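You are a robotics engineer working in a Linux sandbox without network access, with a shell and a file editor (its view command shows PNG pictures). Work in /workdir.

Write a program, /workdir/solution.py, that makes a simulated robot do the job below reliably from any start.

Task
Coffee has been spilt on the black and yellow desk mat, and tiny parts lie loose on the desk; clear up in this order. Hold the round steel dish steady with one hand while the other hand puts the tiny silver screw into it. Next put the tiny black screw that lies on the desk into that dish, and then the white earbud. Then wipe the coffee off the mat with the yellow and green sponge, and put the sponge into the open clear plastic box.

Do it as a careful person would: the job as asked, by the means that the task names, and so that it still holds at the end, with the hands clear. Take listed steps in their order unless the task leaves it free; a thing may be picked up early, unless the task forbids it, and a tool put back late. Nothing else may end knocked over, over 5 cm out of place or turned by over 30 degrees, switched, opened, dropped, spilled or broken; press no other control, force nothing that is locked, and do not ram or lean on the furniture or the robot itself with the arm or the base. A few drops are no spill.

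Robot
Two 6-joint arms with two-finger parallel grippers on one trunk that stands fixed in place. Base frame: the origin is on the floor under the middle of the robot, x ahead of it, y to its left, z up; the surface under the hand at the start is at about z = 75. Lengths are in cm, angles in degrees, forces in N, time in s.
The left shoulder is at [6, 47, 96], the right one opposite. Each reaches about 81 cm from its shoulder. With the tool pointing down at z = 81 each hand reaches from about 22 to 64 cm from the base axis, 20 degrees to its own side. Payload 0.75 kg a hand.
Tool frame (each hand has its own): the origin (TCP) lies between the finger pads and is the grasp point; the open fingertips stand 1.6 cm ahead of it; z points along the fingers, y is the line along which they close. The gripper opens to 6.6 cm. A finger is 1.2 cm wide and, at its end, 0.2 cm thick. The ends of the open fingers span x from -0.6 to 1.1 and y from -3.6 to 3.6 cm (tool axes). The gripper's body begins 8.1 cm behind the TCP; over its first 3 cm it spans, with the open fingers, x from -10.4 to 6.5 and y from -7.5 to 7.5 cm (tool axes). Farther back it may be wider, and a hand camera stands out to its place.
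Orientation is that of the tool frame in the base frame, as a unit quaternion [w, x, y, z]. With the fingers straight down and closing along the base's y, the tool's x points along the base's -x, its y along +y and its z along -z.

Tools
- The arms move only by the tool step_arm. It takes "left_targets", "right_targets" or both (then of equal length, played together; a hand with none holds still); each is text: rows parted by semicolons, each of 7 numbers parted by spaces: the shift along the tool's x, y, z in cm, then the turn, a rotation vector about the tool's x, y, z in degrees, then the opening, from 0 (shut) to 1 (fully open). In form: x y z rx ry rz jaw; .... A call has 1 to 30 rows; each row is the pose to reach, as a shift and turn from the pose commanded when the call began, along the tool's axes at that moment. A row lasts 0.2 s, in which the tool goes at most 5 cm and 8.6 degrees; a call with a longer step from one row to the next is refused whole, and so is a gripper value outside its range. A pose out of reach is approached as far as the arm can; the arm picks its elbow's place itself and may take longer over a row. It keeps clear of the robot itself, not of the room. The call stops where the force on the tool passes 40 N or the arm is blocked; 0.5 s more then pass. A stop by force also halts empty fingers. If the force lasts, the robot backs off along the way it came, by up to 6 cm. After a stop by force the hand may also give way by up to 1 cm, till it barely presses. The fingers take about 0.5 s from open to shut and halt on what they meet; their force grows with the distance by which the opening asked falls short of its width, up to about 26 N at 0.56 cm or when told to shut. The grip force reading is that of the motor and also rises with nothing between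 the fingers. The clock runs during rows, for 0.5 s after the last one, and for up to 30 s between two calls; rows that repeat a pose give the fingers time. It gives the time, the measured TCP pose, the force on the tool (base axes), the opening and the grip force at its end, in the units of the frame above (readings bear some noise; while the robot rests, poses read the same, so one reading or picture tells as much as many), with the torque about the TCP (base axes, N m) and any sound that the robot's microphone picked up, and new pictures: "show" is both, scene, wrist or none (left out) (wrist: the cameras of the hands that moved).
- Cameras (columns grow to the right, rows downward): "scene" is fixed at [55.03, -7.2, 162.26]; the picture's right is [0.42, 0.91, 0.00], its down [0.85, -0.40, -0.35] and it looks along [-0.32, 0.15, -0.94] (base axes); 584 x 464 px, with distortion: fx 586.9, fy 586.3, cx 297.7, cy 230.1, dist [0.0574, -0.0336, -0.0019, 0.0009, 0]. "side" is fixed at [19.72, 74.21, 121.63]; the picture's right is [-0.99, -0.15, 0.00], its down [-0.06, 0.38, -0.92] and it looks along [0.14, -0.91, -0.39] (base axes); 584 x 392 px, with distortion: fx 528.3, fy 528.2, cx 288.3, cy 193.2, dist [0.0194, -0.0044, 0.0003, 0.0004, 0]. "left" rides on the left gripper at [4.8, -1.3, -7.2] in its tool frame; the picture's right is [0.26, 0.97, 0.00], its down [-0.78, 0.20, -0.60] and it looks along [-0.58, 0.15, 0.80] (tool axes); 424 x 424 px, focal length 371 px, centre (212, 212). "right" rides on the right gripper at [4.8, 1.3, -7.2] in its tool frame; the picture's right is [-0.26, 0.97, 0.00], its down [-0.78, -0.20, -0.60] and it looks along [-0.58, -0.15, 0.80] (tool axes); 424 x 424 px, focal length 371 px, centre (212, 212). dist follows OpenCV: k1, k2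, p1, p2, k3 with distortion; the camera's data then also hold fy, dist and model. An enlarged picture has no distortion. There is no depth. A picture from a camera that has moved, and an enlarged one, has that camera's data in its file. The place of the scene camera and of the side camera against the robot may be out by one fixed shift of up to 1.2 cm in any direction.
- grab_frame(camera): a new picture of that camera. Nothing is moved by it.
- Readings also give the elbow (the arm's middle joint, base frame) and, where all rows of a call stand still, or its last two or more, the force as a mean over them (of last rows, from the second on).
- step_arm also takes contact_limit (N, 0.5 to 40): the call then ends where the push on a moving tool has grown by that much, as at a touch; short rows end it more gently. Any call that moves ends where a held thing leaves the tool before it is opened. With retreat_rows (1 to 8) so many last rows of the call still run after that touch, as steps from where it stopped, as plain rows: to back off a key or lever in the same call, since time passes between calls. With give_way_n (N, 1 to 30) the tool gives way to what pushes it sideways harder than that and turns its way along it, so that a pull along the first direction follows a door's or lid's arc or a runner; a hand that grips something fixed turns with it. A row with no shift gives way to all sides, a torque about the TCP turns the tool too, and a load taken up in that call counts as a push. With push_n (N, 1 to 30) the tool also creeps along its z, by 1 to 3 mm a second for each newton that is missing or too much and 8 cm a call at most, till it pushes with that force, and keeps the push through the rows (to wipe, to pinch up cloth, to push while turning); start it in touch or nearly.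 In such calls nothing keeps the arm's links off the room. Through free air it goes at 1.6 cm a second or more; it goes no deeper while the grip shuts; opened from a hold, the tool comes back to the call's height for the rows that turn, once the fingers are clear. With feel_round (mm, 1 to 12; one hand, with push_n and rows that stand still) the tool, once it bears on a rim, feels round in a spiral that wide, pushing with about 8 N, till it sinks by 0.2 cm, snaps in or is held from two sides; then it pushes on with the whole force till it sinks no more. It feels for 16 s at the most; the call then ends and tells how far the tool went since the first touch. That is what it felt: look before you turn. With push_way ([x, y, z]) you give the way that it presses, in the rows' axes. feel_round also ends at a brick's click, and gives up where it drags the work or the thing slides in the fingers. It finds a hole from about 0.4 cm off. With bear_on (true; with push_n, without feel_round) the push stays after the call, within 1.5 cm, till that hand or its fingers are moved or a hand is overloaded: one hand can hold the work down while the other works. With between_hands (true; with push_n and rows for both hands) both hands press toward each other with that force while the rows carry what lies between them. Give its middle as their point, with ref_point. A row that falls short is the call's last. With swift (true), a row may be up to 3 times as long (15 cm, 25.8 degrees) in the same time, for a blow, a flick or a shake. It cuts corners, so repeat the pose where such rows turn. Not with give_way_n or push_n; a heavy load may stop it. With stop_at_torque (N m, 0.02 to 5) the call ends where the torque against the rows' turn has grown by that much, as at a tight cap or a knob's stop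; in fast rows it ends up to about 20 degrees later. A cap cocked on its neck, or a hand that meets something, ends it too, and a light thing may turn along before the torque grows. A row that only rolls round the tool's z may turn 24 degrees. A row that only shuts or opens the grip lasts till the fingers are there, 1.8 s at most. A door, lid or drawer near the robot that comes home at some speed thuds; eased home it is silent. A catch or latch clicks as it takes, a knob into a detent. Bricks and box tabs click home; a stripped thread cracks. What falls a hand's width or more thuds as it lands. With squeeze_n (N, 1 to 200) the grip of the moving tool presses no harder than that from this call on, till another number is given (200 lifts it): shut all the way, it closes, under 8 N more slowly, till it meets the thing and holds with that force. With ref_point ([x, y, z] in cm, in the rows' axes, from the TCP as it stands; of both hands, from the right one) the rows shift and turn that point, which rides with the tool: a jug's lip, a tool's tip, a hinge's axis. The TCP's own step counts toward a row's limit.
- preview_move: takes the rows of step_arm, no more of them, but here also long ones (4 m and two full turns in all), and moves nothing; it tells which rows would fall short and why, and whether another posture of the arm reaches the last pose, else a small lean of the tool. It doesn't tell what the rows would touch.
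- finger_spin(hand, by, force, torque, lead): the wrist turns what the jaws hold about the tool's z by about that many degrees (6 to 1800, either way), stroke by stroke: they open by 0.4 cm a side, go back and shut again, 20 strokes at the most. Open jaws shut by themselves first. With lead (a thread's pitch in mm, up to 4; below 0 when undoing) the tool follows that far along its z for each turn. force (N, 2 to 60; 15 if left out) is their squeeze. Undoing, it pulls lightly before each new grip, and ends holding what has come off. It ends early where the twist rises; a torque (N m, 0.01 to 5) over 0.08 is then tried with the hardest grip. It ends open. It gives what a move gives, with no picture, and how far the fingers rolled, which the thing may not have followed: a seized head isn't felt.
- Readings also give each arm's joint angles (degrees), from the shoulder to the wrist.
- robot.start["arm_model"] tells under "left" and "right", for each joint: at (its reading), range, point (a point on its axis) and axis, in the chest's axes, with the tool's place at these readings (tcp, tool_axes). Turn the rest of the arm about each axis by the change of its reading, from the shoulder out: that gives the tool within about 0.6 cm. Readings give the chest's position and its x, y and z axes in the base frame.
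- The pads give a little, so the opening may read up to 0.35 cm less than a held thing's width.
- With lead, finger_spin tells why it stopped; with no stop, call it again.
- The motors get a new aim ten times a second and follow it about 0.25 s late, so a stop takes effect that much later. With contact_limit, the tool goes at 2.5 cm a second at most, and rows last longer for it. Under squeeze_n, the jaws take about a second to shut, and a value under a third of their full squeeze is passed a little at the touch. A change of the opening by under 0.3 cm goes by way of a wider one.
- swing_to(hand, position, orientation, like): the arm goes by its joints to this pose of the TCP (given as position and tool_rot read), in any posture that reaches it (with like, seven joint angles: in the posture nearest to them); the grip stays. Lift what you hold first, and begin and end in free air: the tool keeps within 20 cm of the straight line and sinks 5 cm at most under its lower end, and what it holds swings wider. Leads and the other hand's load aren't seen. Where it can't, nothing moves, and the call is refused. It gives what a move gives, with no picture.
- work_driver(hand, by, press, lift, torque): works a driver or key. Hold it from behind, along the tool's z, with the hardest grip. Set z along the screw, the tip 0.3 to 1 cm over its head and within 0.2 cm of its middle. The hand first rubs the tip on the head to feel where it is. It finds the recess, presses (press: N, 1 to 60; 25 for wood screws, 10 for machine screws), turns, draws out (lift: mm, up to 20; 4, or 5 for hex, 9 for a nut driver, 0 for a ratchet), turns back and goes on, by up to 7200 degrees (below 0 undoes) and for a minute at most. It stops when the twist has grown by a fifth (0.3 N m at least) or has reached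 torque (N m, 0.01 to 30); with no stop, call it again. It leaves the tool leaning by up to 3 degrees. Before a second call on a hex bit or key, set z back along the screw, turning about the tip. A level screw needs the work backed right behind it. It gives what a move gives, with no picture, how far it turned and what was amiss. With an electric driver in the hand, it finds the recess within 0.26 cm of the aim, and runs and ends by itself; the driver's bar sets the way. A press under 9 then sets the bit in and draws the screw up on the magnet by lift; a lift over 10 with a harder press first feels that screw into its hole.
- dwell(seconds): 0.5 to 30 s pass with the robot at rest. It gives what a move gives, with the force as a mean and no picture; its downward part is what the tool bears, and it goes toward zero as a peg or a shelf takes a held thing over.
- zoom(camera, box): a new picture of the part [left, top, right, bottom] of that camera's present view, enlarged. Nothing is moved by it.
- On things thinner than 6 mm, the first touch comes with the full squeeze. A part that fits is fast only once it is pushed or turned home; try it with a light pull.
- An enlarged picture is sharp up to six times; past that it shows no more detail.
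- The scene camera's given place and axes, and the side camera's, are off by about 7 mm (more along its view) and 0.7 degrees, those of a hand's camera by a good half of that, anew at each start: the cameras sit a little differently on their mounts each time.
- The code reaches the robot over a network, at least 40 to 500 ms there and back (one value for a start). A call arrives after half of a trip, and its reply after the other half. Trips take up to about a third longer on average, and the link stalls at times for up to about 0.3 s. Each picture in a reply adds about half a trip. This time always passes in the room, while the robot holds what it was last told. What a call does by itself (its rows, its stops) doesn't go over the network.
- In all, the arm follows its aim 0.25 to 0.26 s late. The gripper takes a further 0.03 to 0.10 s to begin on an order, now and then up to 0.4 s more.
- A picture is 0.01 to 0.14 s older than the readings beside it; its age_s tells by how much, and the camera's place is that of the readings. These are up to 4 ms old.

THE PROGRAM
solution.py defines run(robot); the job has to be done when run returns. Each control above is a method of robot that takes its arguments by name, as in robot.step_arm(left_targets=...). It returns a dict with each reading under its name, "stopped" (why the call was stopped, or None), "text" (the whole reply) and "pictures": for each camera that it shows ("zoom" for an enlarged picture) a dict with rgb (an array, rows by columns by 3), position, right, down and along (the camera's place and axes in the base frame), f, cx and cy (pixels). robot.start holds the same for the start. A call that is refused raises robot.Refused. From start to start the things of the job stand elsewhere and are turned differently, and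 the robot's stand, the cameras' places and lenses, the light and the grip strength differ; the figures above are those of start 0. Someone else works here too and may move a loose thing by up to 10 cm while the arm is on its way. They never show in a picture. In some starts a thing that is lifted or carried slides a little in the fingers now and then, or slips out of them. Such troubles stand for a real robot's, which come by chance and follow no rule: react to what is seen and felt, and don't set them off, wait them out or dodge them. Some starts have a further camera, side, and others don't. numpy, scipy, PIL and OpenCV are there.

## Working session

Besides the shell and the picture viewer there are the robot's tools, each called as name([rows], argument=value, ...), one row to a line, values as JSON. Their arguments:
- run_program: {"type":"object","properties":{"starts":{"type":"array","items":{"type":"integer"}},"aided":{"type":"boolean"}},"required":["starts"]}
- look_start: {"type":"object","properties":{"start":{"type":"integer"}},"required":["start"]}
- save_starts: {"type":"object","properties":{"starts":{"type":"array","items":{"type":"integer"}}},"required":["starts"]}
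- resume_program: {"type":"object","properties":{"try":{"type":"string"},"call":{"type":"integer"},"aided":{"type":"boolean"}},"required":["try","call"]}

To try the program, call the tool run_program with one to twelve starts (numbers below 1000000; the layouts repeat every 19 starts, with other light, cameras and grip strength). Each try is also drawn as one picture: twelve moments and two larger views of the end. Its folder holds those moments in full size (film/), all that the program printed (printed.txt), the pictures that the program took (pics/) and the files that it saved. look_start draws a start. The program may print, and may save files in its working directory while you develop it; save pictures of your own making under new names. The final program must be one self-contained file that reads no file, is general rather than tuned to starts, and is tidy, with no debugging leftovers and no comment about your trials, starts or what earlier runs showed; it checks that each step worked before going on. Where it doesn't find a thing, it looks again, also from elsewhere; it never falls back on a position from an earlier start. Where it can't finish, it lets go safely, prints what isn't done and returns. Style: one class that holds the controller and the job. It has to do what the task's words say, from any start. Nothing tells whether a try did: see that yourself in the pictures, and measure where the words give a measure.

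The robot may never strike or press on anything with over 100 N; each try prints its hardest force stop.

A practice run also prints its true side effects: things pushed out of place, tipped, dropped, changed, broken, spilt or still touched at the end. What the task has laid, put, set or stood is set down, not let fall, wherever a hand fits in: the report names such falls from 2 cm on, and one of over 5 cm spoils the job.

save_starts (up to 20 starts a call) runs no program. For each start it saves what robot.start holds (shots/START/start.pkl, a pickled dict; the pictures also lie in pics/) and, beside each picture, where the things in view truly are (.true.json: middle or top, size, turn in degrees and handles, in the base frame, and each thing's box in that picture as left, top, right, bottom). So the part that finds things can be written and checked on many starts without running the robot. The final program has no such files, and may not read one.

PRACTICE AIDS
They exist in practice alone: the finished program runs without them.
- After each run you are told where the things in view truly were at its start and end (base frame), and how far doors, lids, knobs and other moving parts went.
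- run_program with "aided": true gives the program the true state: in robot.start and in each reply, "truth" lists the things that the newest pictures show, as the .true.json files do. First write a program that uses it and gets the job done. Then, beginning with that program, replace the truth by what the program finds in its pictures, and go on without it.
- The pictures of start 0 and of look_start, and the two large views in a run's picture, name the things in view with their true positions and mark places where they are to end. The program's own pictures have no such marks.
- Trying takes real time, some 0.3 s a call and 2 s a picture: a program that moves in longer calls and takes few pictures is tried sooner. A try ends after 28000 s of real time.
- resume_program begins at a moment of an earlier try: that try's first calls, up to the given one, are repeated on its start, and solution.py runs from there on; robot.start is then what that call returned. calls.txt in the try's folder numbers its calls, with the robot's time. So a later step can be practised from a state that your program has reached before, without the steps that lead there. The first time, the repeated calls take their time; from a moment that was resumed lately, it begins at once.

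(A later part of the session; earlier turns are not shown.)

View /workdir/view/scene_0.png

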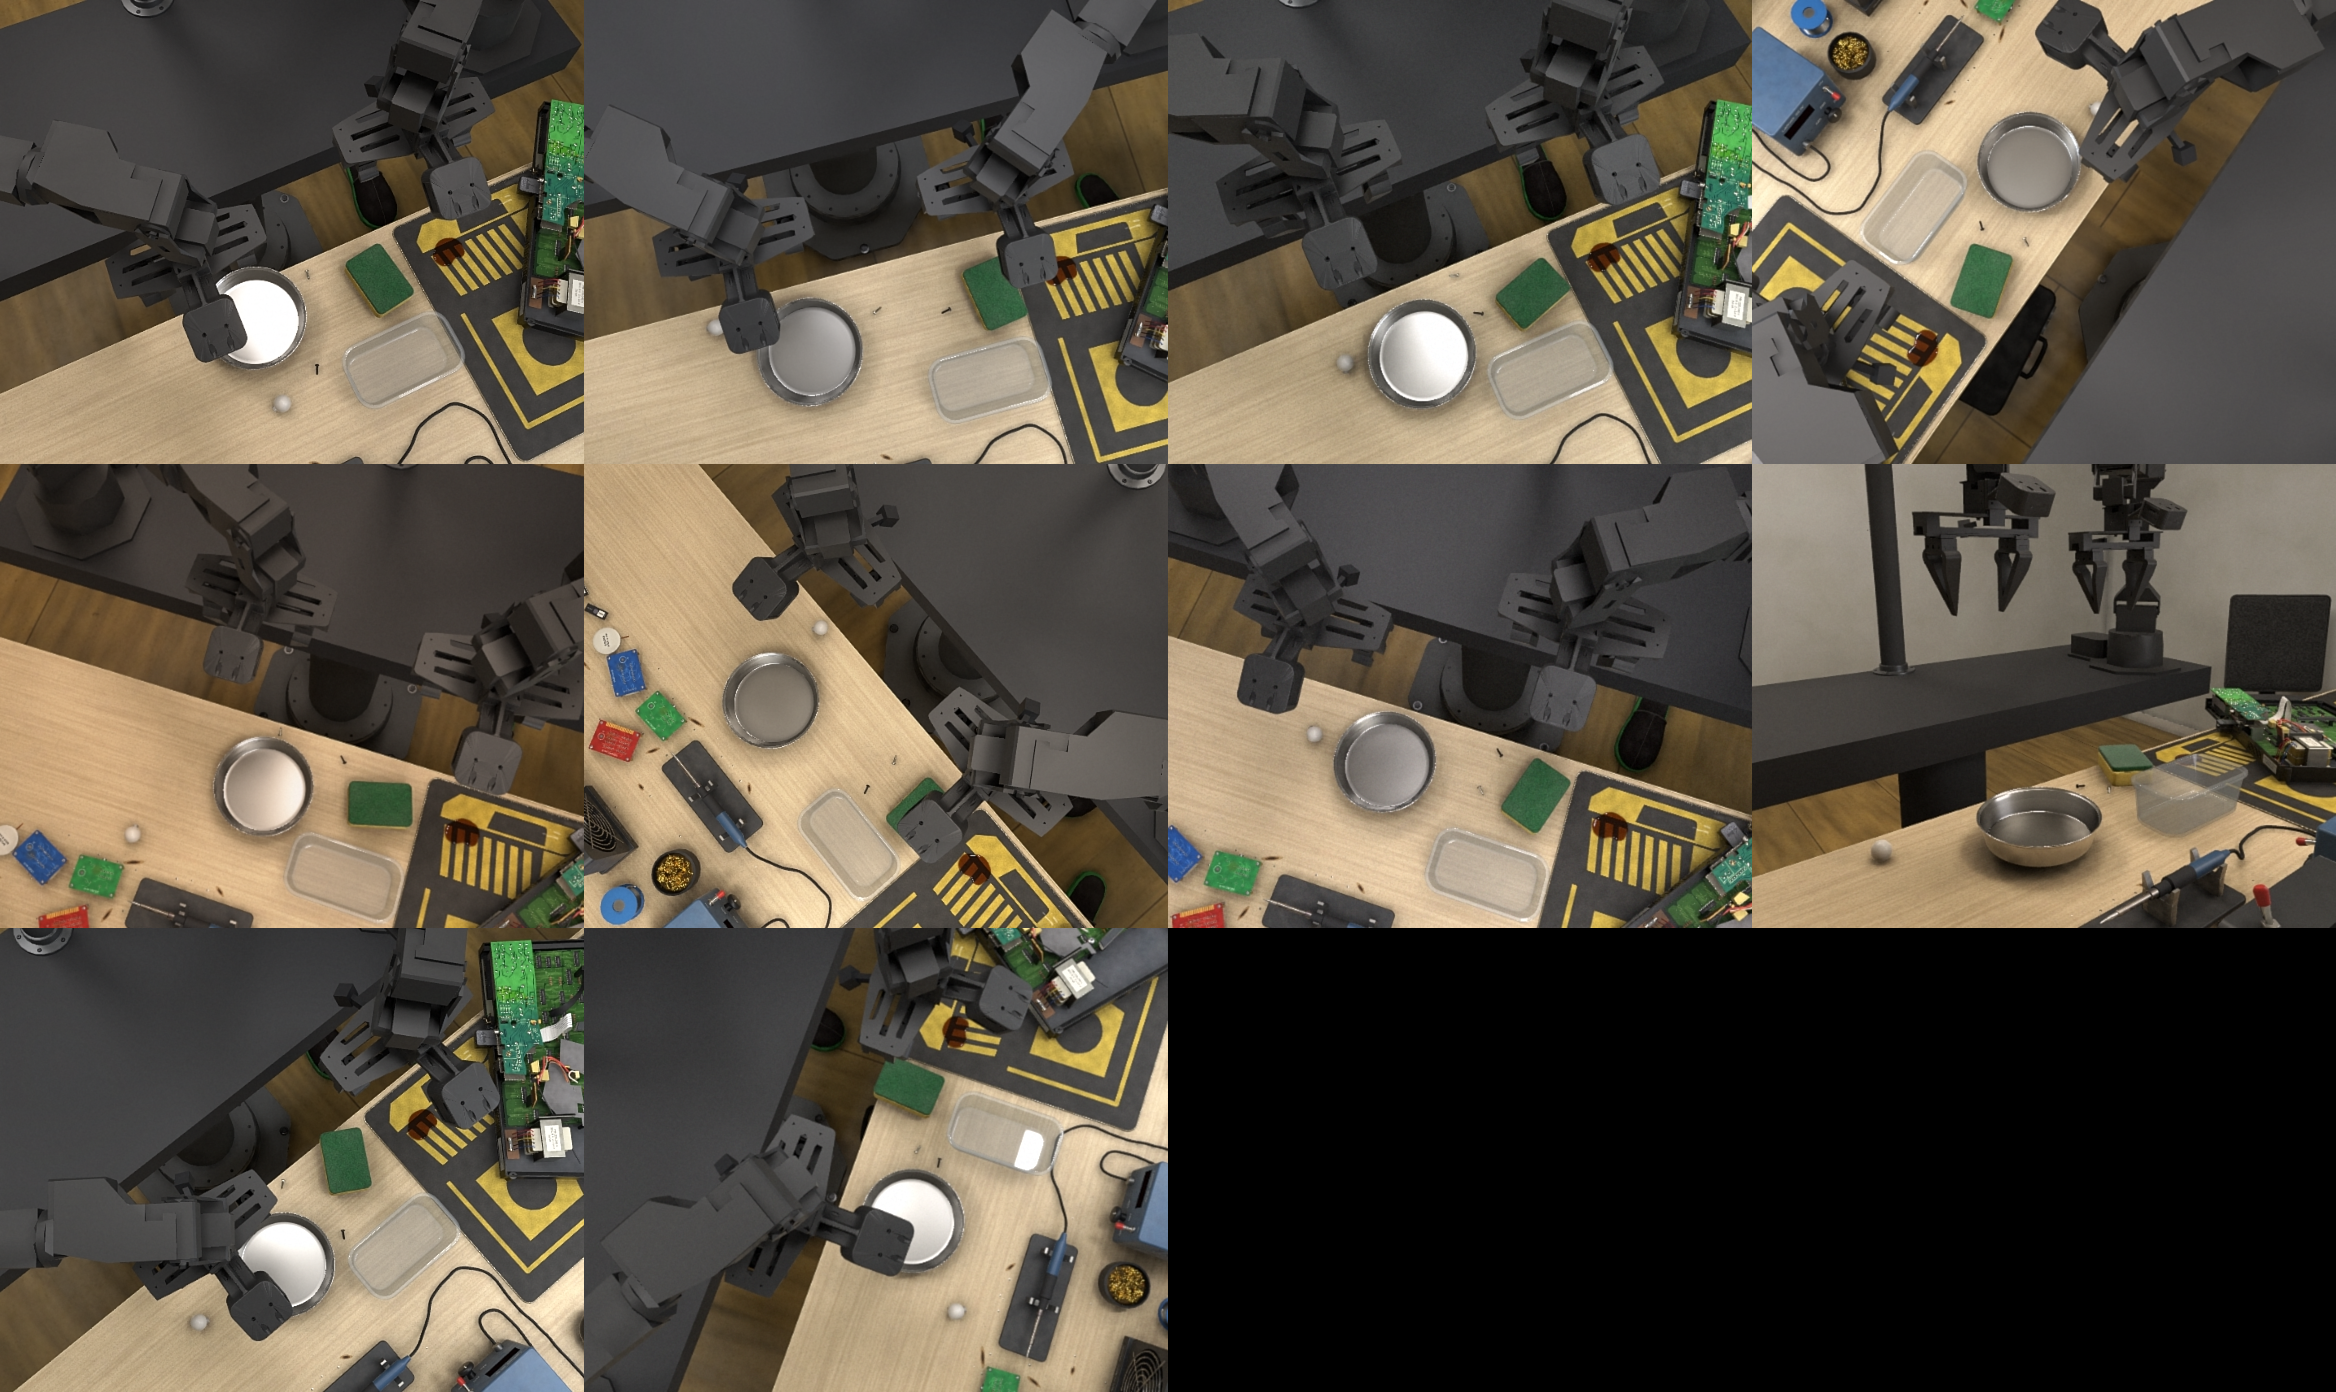

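View /workdir/view/scene_10.png

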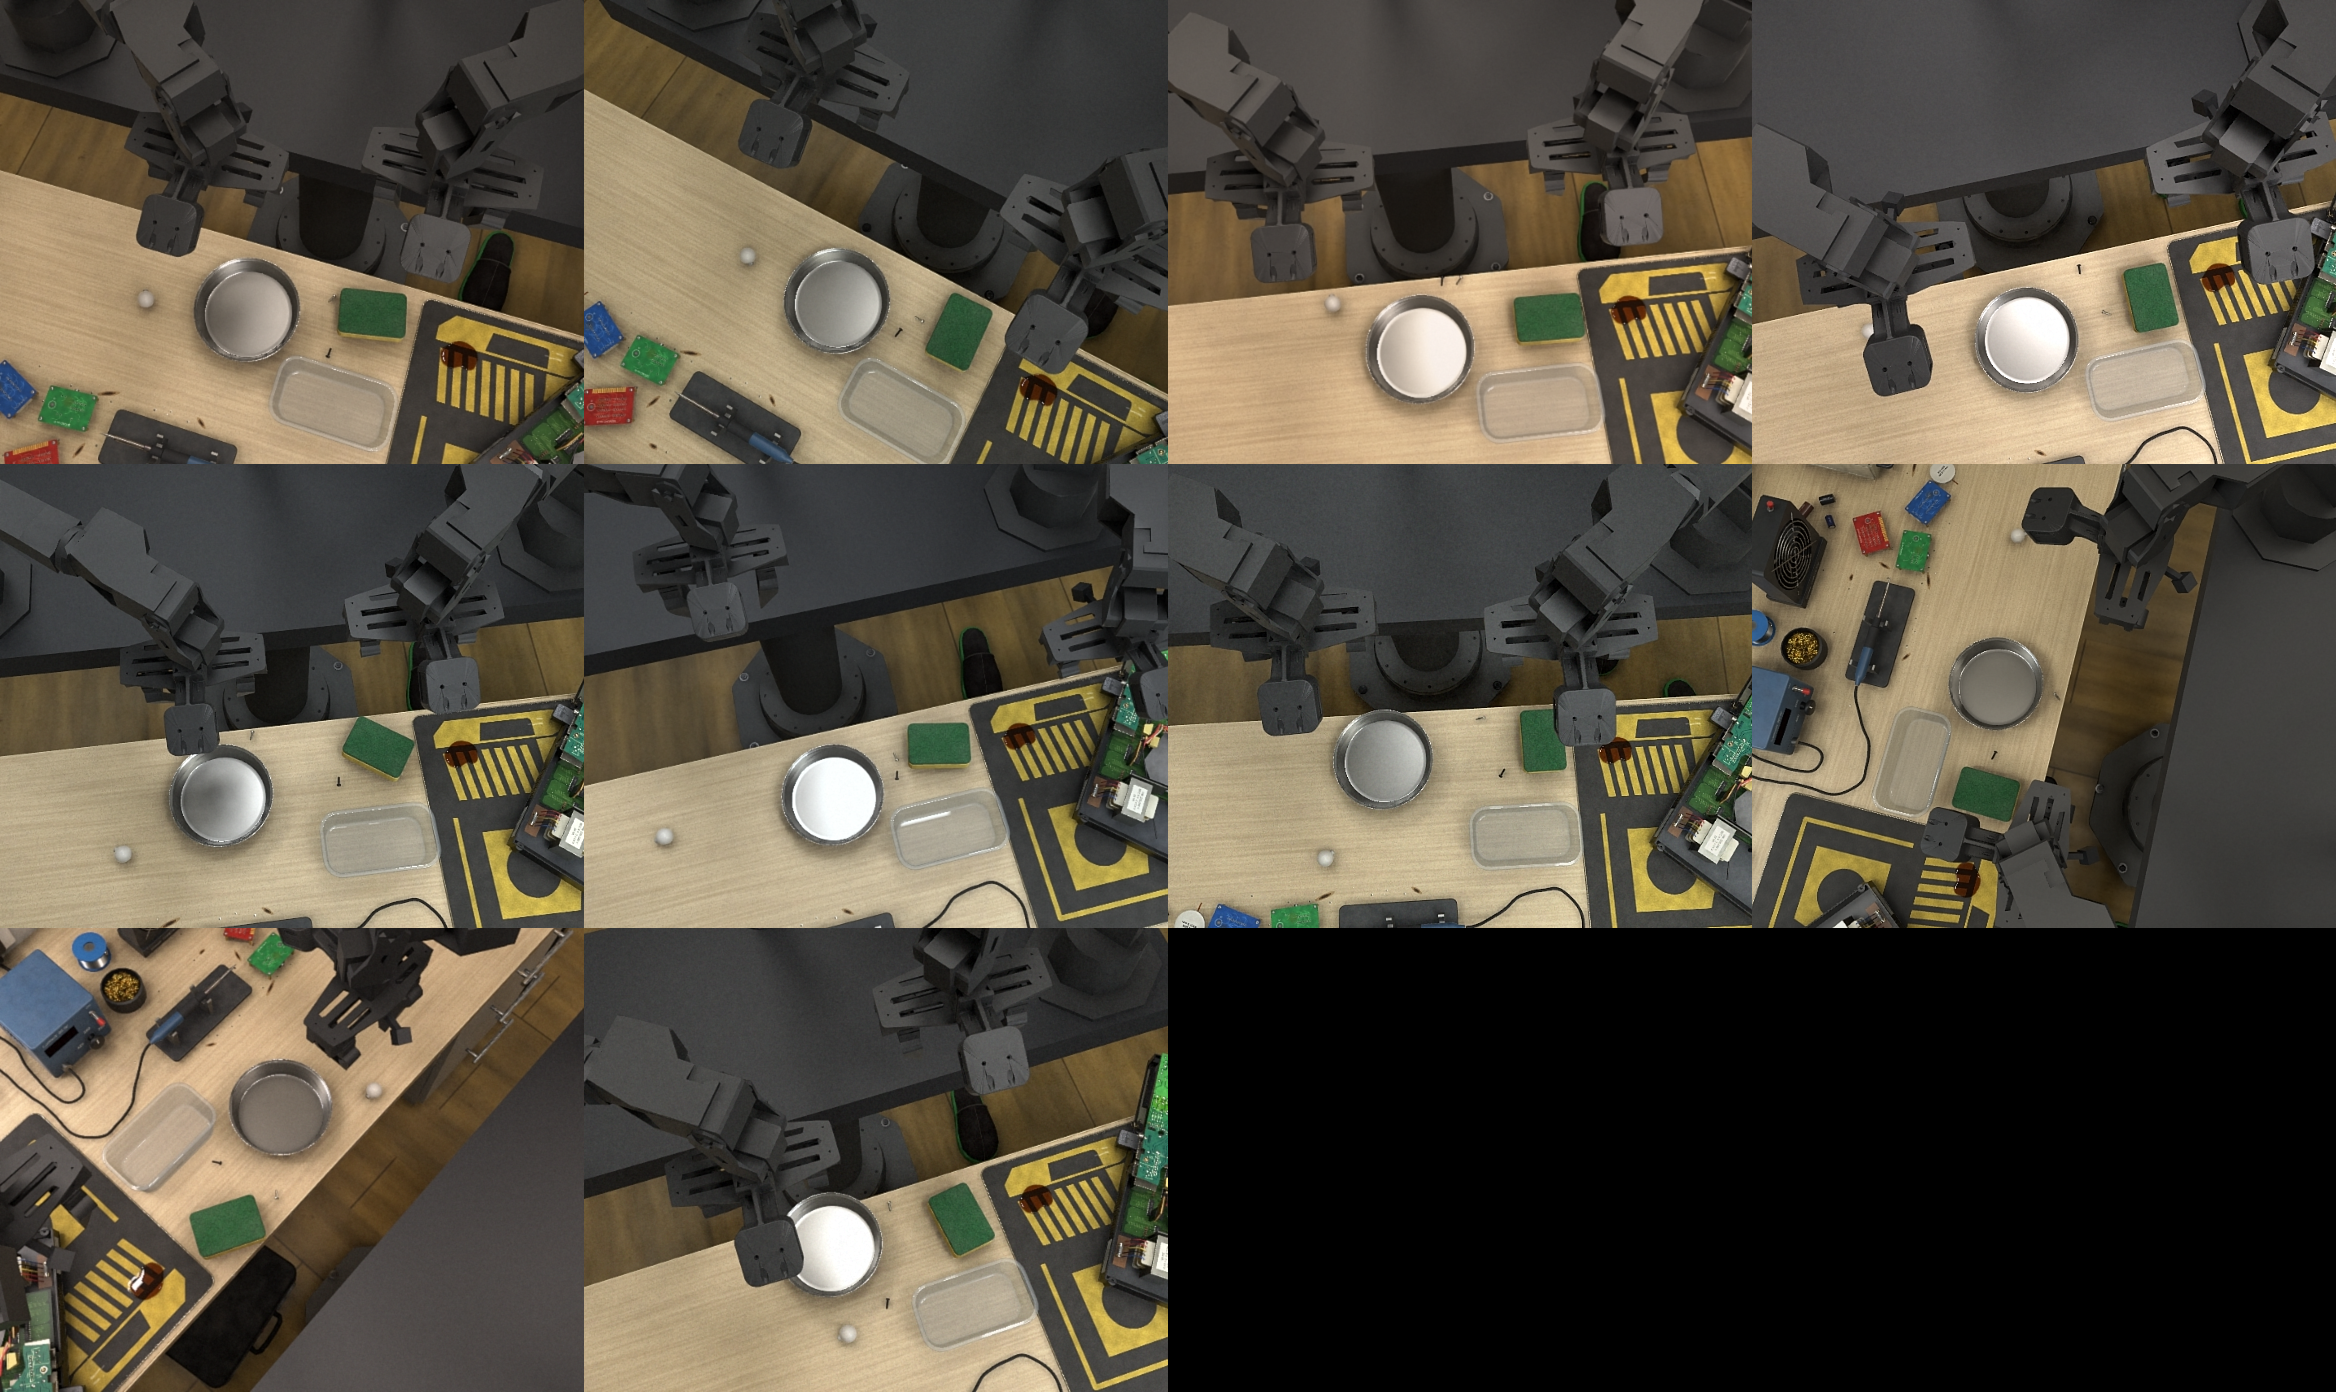

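View /workdir/view/left_0.png

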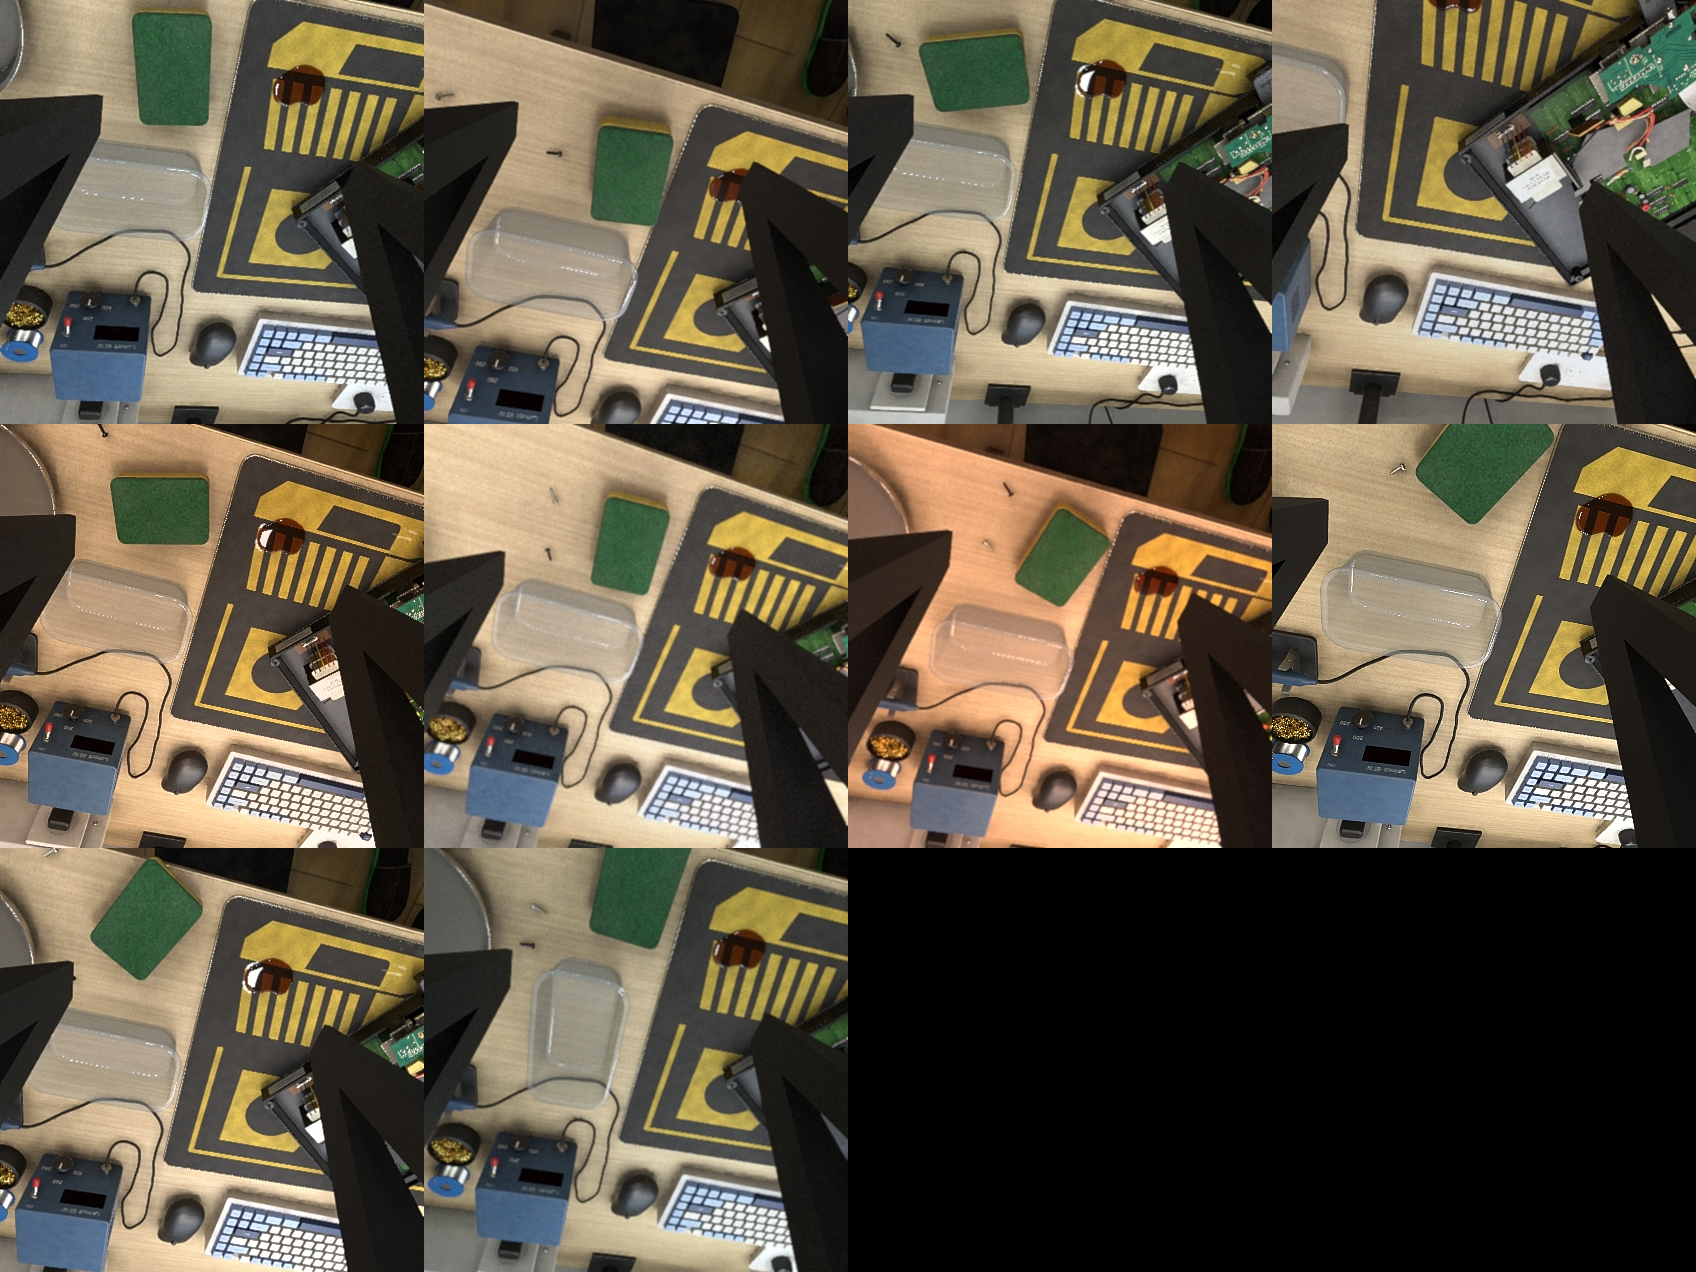

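```bash
cd /workdir; python3 -c "
from PIL import Image
ims=[Image.open(f'shots/{s}/pics/000_side.png') for s in (0,3,7,12)]
w,h=ims[0].size
M=Image.new('RGB',(w*2,h*2))
for i,im in enumerate(ims): M.paste(im,((i%2)*w,(i//2)*h))
M.save('view/a.png')
"; cat shots/3/pics/000_left.true.json | head -c 3000
```

```text
{"time_s": 0.0, "things": [{"name": "steel parts dish", "centre": [41.0, 1.0, 77.1], "size": [15.0, 14.6, 4.2], "yaw": -90.0, "tilt": 0, "foot_top_z": [75.0, 79.2]}, {"name": "case screw", "centre": [34.9, 10.5, 75.3], "size": [1.6, 0.6, 0.6], "yaw": 150.0, "tilt": 1, "foot_top_z": [75.0, 75.7]}, {"name": "parts dish", "top": [41.0, 1.0, 76.4], "size": [9.4, 9.4], "yaw": -90.0}, {"name": "case screw", "centre": [41.8, 12.3, 75.3], "size": [1.6, 0.6, 0.6], "yaw": -38.0, "tilt": 1, "foot_top_z": [75.0, 75.7]}, {"name": "earbud", "centre": [37.8, -12.5, 76.1], "size": [2.4, 2.6, 2.2], "yaw": 61.0, "tilt": 0, "foot_top_z": [75.0, 77.1]}, {"name": "sponge", "centre": [36.6, 18.9, 76.6], "corners": [[40.8, 15.5, 76.7], [38.2, 24.1, 77.9], [32.4, 22.3, 75.3], [35.0, 13.7, 75.3]], "top_z": 78.2}, {"name": "screw tub", "top": [50.0, 16.0, 75.4], "size": [13.0, 5.8], "yaw": -90.0}, {"name": "video adapter cover", "centre": [34.3, 47.9, 77.6], "size": [2.7, 3.7, 0.6], "yaw": -37.0, "tilt": 0, "foot_top_z": [77.3, 77.9], "box": [364, 0, 405, 28]}, {"name": "parts box", "centre": [50.0, 16.0, 78.0], "size": [16.2, 9.0, 6.1], "yaw": -90.0, "tilt": 0, "foot_top_z": [75.0, 81.1], "box": [0, 41, 78, 133]}, {"name": "opened home computer", "centre": [45.3, 56.0, 78.9], "size": [39.4, 29.4, 7.2], "yaw": -37.0, "tilt": 0, "foot_top_z": [75.3, 82.5], "box": [185, 0, 424, 288]}, {"name": "soldering iron", "centre": [62.2, -2.8, 78.8], "size": [18.5, 1.7, 1.7], "yaw": -90.0, "tilt":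 4, "foot_top_z": [77.9, 79.7]}, {"name": "iron stand", "centre": [62.2, -3.2, 77.3], "size": [17.5, 7.2, 4.7], "yaw": -90.0, "tilt": 0, "foot_top_z": [75.0, 79.7]}, {"name": "soldering station switch", "centre": [68.7, 9.6, 82.0], "handles": [[68.3, 9.6, 81.8]], "moves": "turns", "axis": [0.0, 1.0, 0.0], "pivot": [70.0, 9.6, 82.5], "now": -0.0, "shut_open": [0.0, 44.0]}, {"name": "iron cord", "centre": [69.7, 20.1, 75.5], "corners": [[85.3, 22.1, 75.2], [82.2, 24.2, 75.2], [58.1, 20.6, 75.2], [62.3, 6.6, 78.8]], "top_z": 78.8, "box": [43, 174, 79, 311]}, {"name": "right key", "centre": [73.6, 37.5, 77.6], "moves": "slides", "axis": [0.1, -0.01, -0.99], "now": -0.0, "shut_open": [0.0, 0.4], "box": [161, 279, 177, 293]}, {"name": "circuit board", "centre": [60.6, -18.2, 76.0], "size": [6.8, 4.8, 1.9], "yaw": -86.0, "tilt": 0, "foot_top_z": [75.0, 76.9]}]}
```

View /workdir/view/a.png

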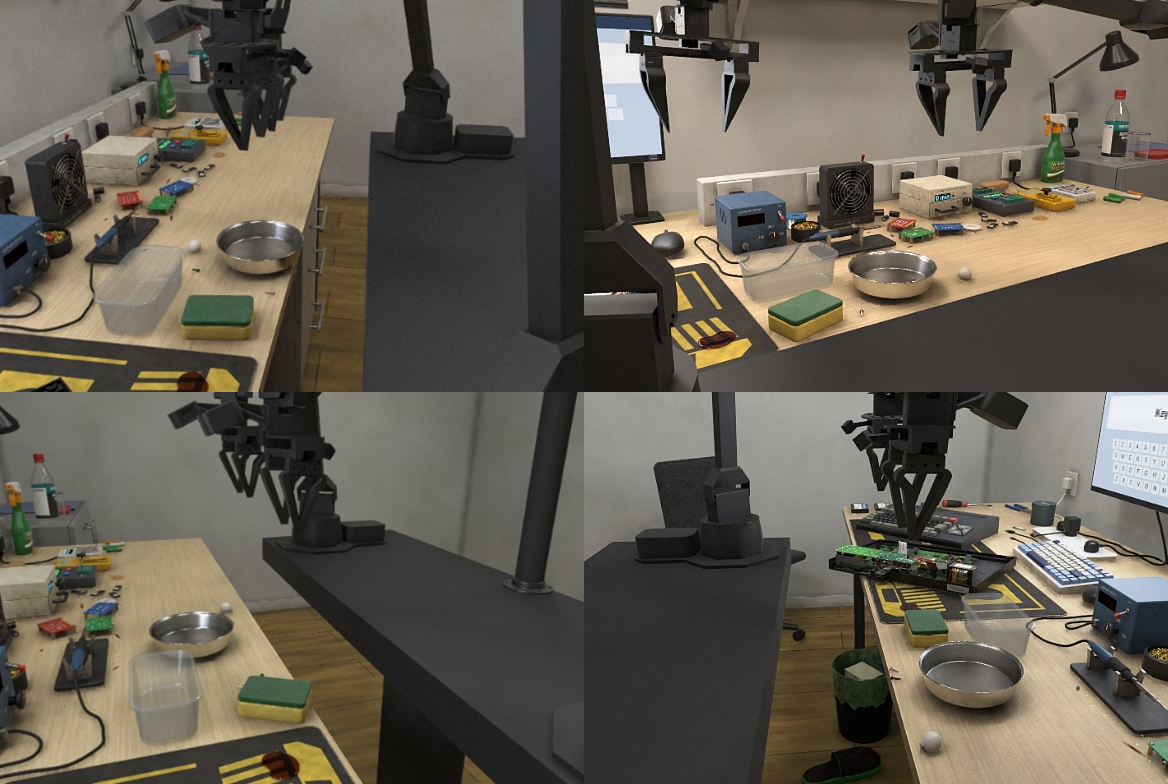

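```bash
cd /workdir; cat > dev/base.py <<'E'
import numpy as np, pickle, time
from scipy.spatial.transform import Rotation as Rot
def qR(q): return Rot.from_quat([q[1],q[2],q[3],q[0]]).as_matrix()
DOWN=np.diag([-1.,1,-1])
def Rz(a): return Rot.from_euler('z',a,degrees=True).as_matrix()
def Ry(a): return Rot.from_euler('y',a,degrees=True).as_matrix()
def Rx(a): return Rot.from_euler('x',a,degrees=True).as_matrix()
class X:
    def __init__(s,robot):
        s.r=robot; s.s=robot.start; s.log=[('start',{},robot.start)]; s.jaw={'left':1.,'right':1.}
    def call(s,name,tag='',**k):
        t=time.time()
        r=getattr(s.r,name)(**k)
        if 'left_position' in r: s.s=r
        s.log.append((name,dict(k,tag=tag),r))
        return r
    def P(s,h): return np.array(s.s[h+'_position'],float)
    def R(s,h): return qR(s.s[h+'_tool_rot'])
    def rep(s,h,tag=''):
        r=s.s
        print(tag,h,'t',r['time_s'],'p',r[h+'_position'],'rv',np.round(Rot.from_matrix(s.R(h)@DOWN.T).as_rotvec(degrees=True),1),'F',r[h+'_force'],'w',r[h+'_grip_width'],r[h+'_grasp_force'],r['stopped'] or '')
    def rel(s,h,d,rv=(0,0,0),jaw=None,step=3.,hold=0,tag='',**k):
        if jaw is not None: s.jaw[h]=jaw
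        R=s.R(h); d=R.T@np.array(d,float); rv=R.T@np.array(rv,float)
        n=int(max(1,np.ceil(np.linalg.norm(d)/step),np.ceil(np.linalg.norm(rv)/8)))
        rows=[np.r_[d*f,rv*f,s.jaw[h]] for f in list(np.arange(1,n+1)/n)+[1]*hold]
        r=s.call('step_arm',tag,**{h+'_targets':';'.join(' '.join('%.4f'%v for v in x) for x in rows)},**k)
        s.rep(h,tag); return r
    def go(s,h,p,R=None,**k):
        rv=np.zeros(3) if R is None else Rot.from_matrix(R@s.R(h).T).as_rotvec(degrees=True)
        return s.rel(h,np.array(p)-s.P(h),rv,**k)
    def pic(s,c,tag=''): return s.call('grab_frame',tag,camera=c)
    def zoom(s,c,box,tag=''): return s.call('zoom',tag,camera=c,box=box)
    def save(s): pickle.dump(s.log,open('log.pkl','wb'))
E
cat dev/base.py > solution.py; cat >> solution.py <<'E'
def run(robot):
    x=X(robot)
    try:
        h='left'
        print([a for a in dir(robot) if not a.startswith('_')])
        r=x.rel('right',[0,-20,0]); print(r['text']); print(r.keys())
        r=x.pic('scene'); print(r['text'], r.keys())
        r=x.zoom('scene',[280,250,340,300]); print(r['text'],{k:(v if k!='rgb' else v.shape) for k,v in r['pictures']['zoom'].items()})
        x.go(h,[34,5,90],DOWN); x.pic(h)
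        x.go(h,[33,5,82],DOWN); x.pic(h)
        r=x.zoom(h,[142,60,282,200]); print(r['text'],{k:(v if k!='rgb' else v.shape) for k,v in r['pictures']['zoom'].items()})
        for j in (0.6,0.3,0.0):
            x.rel(h,[0,0,0],jaw=j); x.pic(h)
        x.go(h,[38,6.5,82],DOWN)
        for d in ([.1,0,0],[-.1,0,0],[0,.1,0],[0,-.1,0],[0,0,.1],[0,0,-.1]):
            for i in range(8): x.rel(h,d,tag=str(d))
        x.go(h,[38,6.5,78.5],DOWN)
        for i in range(16):
            r=x.rel(h,[0,0,-.25],hold=2,tag='down')
        print(r['text'])
        x.pic(h); x.pic('side')
        for i in range(10):
            r=x.rel(h,[0,0,.4],hold=2,tag='up')
        r=x.rel(h,[0,0,-5],step=.5,contact_limit=5,tag='cl'); print(r['text'])
        x.rel(h,[0,0,10])
    finally: x.save()
E
```

```text
(no output)
```

run_program(starts=[0], aided=true)

```text
start 0: the program ran to its end; ended at 86 s after 94 calls; force stops 0; side effects: sponge was laid on the spill, not wiped over it; picture: runs/002_start0/film.png
truly, at the start (base frame, cm): steel parts dish middle [35.8, -5.2, 77.1], turned -88.0 degrees; case screw middle [32.3, 5.0, 75.3], turned -10.0 degrees; parts dish top [35.8, -5.2, 76.4], turned -88.0 degrees; case screw middle [45.9, 0.1, 75.3], turned -25.0 degrees; earbud middle [48.0, -6.5, 76.1], turned -28.0 degrees; sponge middle [37.9, 14.1, 76.6]; screw tub top [50.0, 11.0, 75.4], turned -90.0 degrees; parts box middle [50.0, 11.0, 78.0], turned -90.0 degrees; soldering iron middle [62.2, -7.8, 78.8], turned -90.0 degrees; iron stand middle [62.2, -8.2, 77.3], turned -90.0 degrees; circuit board middle [60.6, -23.2, 76.0], turned -86.0 degrees; video adapter cover middle [34.3, 42.9, 77.6], turned -37.0 degrees; soldering station switch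 middle [68.7, 4.6, 82.0], turned to -0.0 degrees (shut 0.0, open 44.0); circuit board middle [60.6, -32.2, 76.0], turned -114.0 degrees; opened home computer middle [45.3, 51.0, 78.9], turned -37.0 degrees; temperature dial middle [68.8, 6.6, 78.1], turned to 0.0 degrees (shut 0.0, open 270.0)
truly, at the end (base frame, cm): steel parts dish middle [35.8, -5.2, 77.1], turned -88.0 degrees; case screw middle [32.3, 5.0, 75.3], turned -10.0 degrees; parts dish top [35.8, -5.2, 76.4], turned -88.0 degrees; case screw middle [45.9, 0.1, 75.3], turned -25.0 degrees; earbud middle [48.0, -6.5, 76.1], turned -28.0 degrees; sponge middle [37.9, 14.1, 76.6]; screw tub top [50.0, 11.0, 75.4], turned -90.0 degrees; parts box middle [50.0, 11.0, 78.0], turned -90.0 degrees; soldering iron middle [62.2, -7.8, 78.8], turned -90.0 degrees; iron stand middle [62.2, -8.2, 77.3], turned -90.0 degrees; soldering station switch middle [68.7, 4.6, 82.0], turned to -0.0 degrees (shut 0.0, open 44.0); temperature dial middle [68.8, 6.6, 78.1], turned to 0.0 degrees (shut 0.0, open 270.0); iron cord middle [69.7, 15.1, 75.5]; circuit board middle [60.6, -32.2, 76.0], turned -114.0 degrees; circuit board middle [60.6, -23.2, 76.0], turned -86.0 degrees; video adapter cover middle [34.3, 42.9, 77.6], turned -37.0 degrees
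truly, parts that move: soldering station switch turns from 0 (shut) to 44 (open) degrees: -0 at the start, -0 to -0 on the way, -0 at the end; temperature dial turns from 0 (shut) to 270 (open) degrees: 0 at the start, 0 to 0 on the way, 0 at the end
0.91, 0.76, -0.31]
right_torque: [0.0, -0.06, -0.06]
right_grip_width: 6.59
right_grasp_force: 0.1
right_joint angles: [31.8, -3.9, 0.0, 107.0, 0.2, 77.5, 31.7]
right_elbow: [9.3, -44.9, 126.29]
left joints allow a turn about the tool's z of: [220.0, -120.0]
chest position: [-0.05, 0.02, 95.99]
chest axes: [[1.0, 0.0, 0.0006], [0.0, 1.0, -0.0002], [-0.0006, 0.0002, 1.0]]
up left t 71.4 p [38.16, 6.17, 76.68] rv [-0.5 -0.6 -0.1] F [-9.6, 13.2, 22.1] w 0.0 20.3 
up left t 72.6 p [38.15, 6.18, 76.69] rv [-0.5 -0.6 -0.1] F [-7.7, 9.4, 16.3] w 0.0 20.4 
up left t 73.8 p [38.14, 6.18, 76.7] rv [-0.5 -0.6 -0.1] F [-4.5, 8.0, 12.0] w 0.0 20.4 
up left t 75.0 p [38.14, 6.18, 76.71] rv [-0.5 -0.6 -0.1] F [3.1, -3.1, 7.3] w 0.0 20.3 
up left t 76.2 p [38.1, 6.22, 76.72] rv [-0.3 -0.5  0. ] F [-3.0, 3.5, 0.8] w 0.0 20.6 
up left t 77.4 p [38.01, 6.33, 76.72] rv [ 0.  -0.2  0. ] F [1.9, -3.3, -0.9] w 0.0 20.4 
up left t 78.6 p [37.92, 6.44, 76.74] rv [0.3 0.  0. ] F [4.5, -4.9, -3.6] w 0.0 20.1 
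up left t 79.8 p [37.81, 6.57, 76.73] rv [0.8 0.2 0. ] F [4.5, -5.3, -5.6] w 0.0 20.7 
up left t 81.2 p [37.74, 6.67, 76.77] rv [1.  0.5 0. ] F [7.1, -8.6, -6.7] w 0.0 20.2 
up left t 82.3 p [37.69, 6.75, 76.98] rv [1.1 0.7 0. ] F [7.9, -11.0, -7.7] w 0.0 20.1 
cl left t 84.3 p [38.06, 6.31, 76.72] rv [-0.1 -0.5  0. ] F [0.9, -1.4, -1.3] w 0.0 20.0 stopped in row 7 (left hand): the force on the tool changed by as much as was asked; the commanded pose now lies on the row's line, as far along as the tool got
time_s: 84.3
left_position: [38.06, 6.31, 76.72]
left_tool_rot: [0.004, 0.0, 1.0, -0.001]
left_force: [0.9, -1.4, -1.3]
left_torque: [-0.27, -0.24, -0.04]
left_grip_width: 0.0
left_grasp_force: 20.0
left_joint angles: [51.9, 46.9, 0.0, 74.0, -0.2, 58.8, 51.9]
left_elbow: [22.0, 26.6, 112.1]
right_position: [33.9, -29.62, 99.59]
right_tool_rot: [-0.005, 0.001, 1.0, -0.001]
right_force: [1.2, 1.6, 1.5]
right_torque: [-0.16, 0.19, 0.02]
right_grip_width: 6.59
right_grasp_force: 0.0
right_joint angles: [31.8, -3.9, 0.0, 107.0, 0.2, 77.5, 31.7]
right_elbow: [9.3, -45.01, 126.3]
left joints allow a turn about the tool's z of: [220.0, -120.0]
chest position: [-0.0, -0.0, 95.99]
chest axes: [[1.0, 0.0, 0.0], [0.0, 1.0, 0.0], [0.0, 0.0, 1.0]]
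stopped in row 7 (left hand): the force on the tool changed by as much as was asked; the commanded pose now lies on the row's line, as far along as the tool got
 left t 85.7 p [37.77, 6.68, 85.22] rv [1.6 1.  0. ] F [-1.5, 1.4, -9.1] w 0.0 20.8
```

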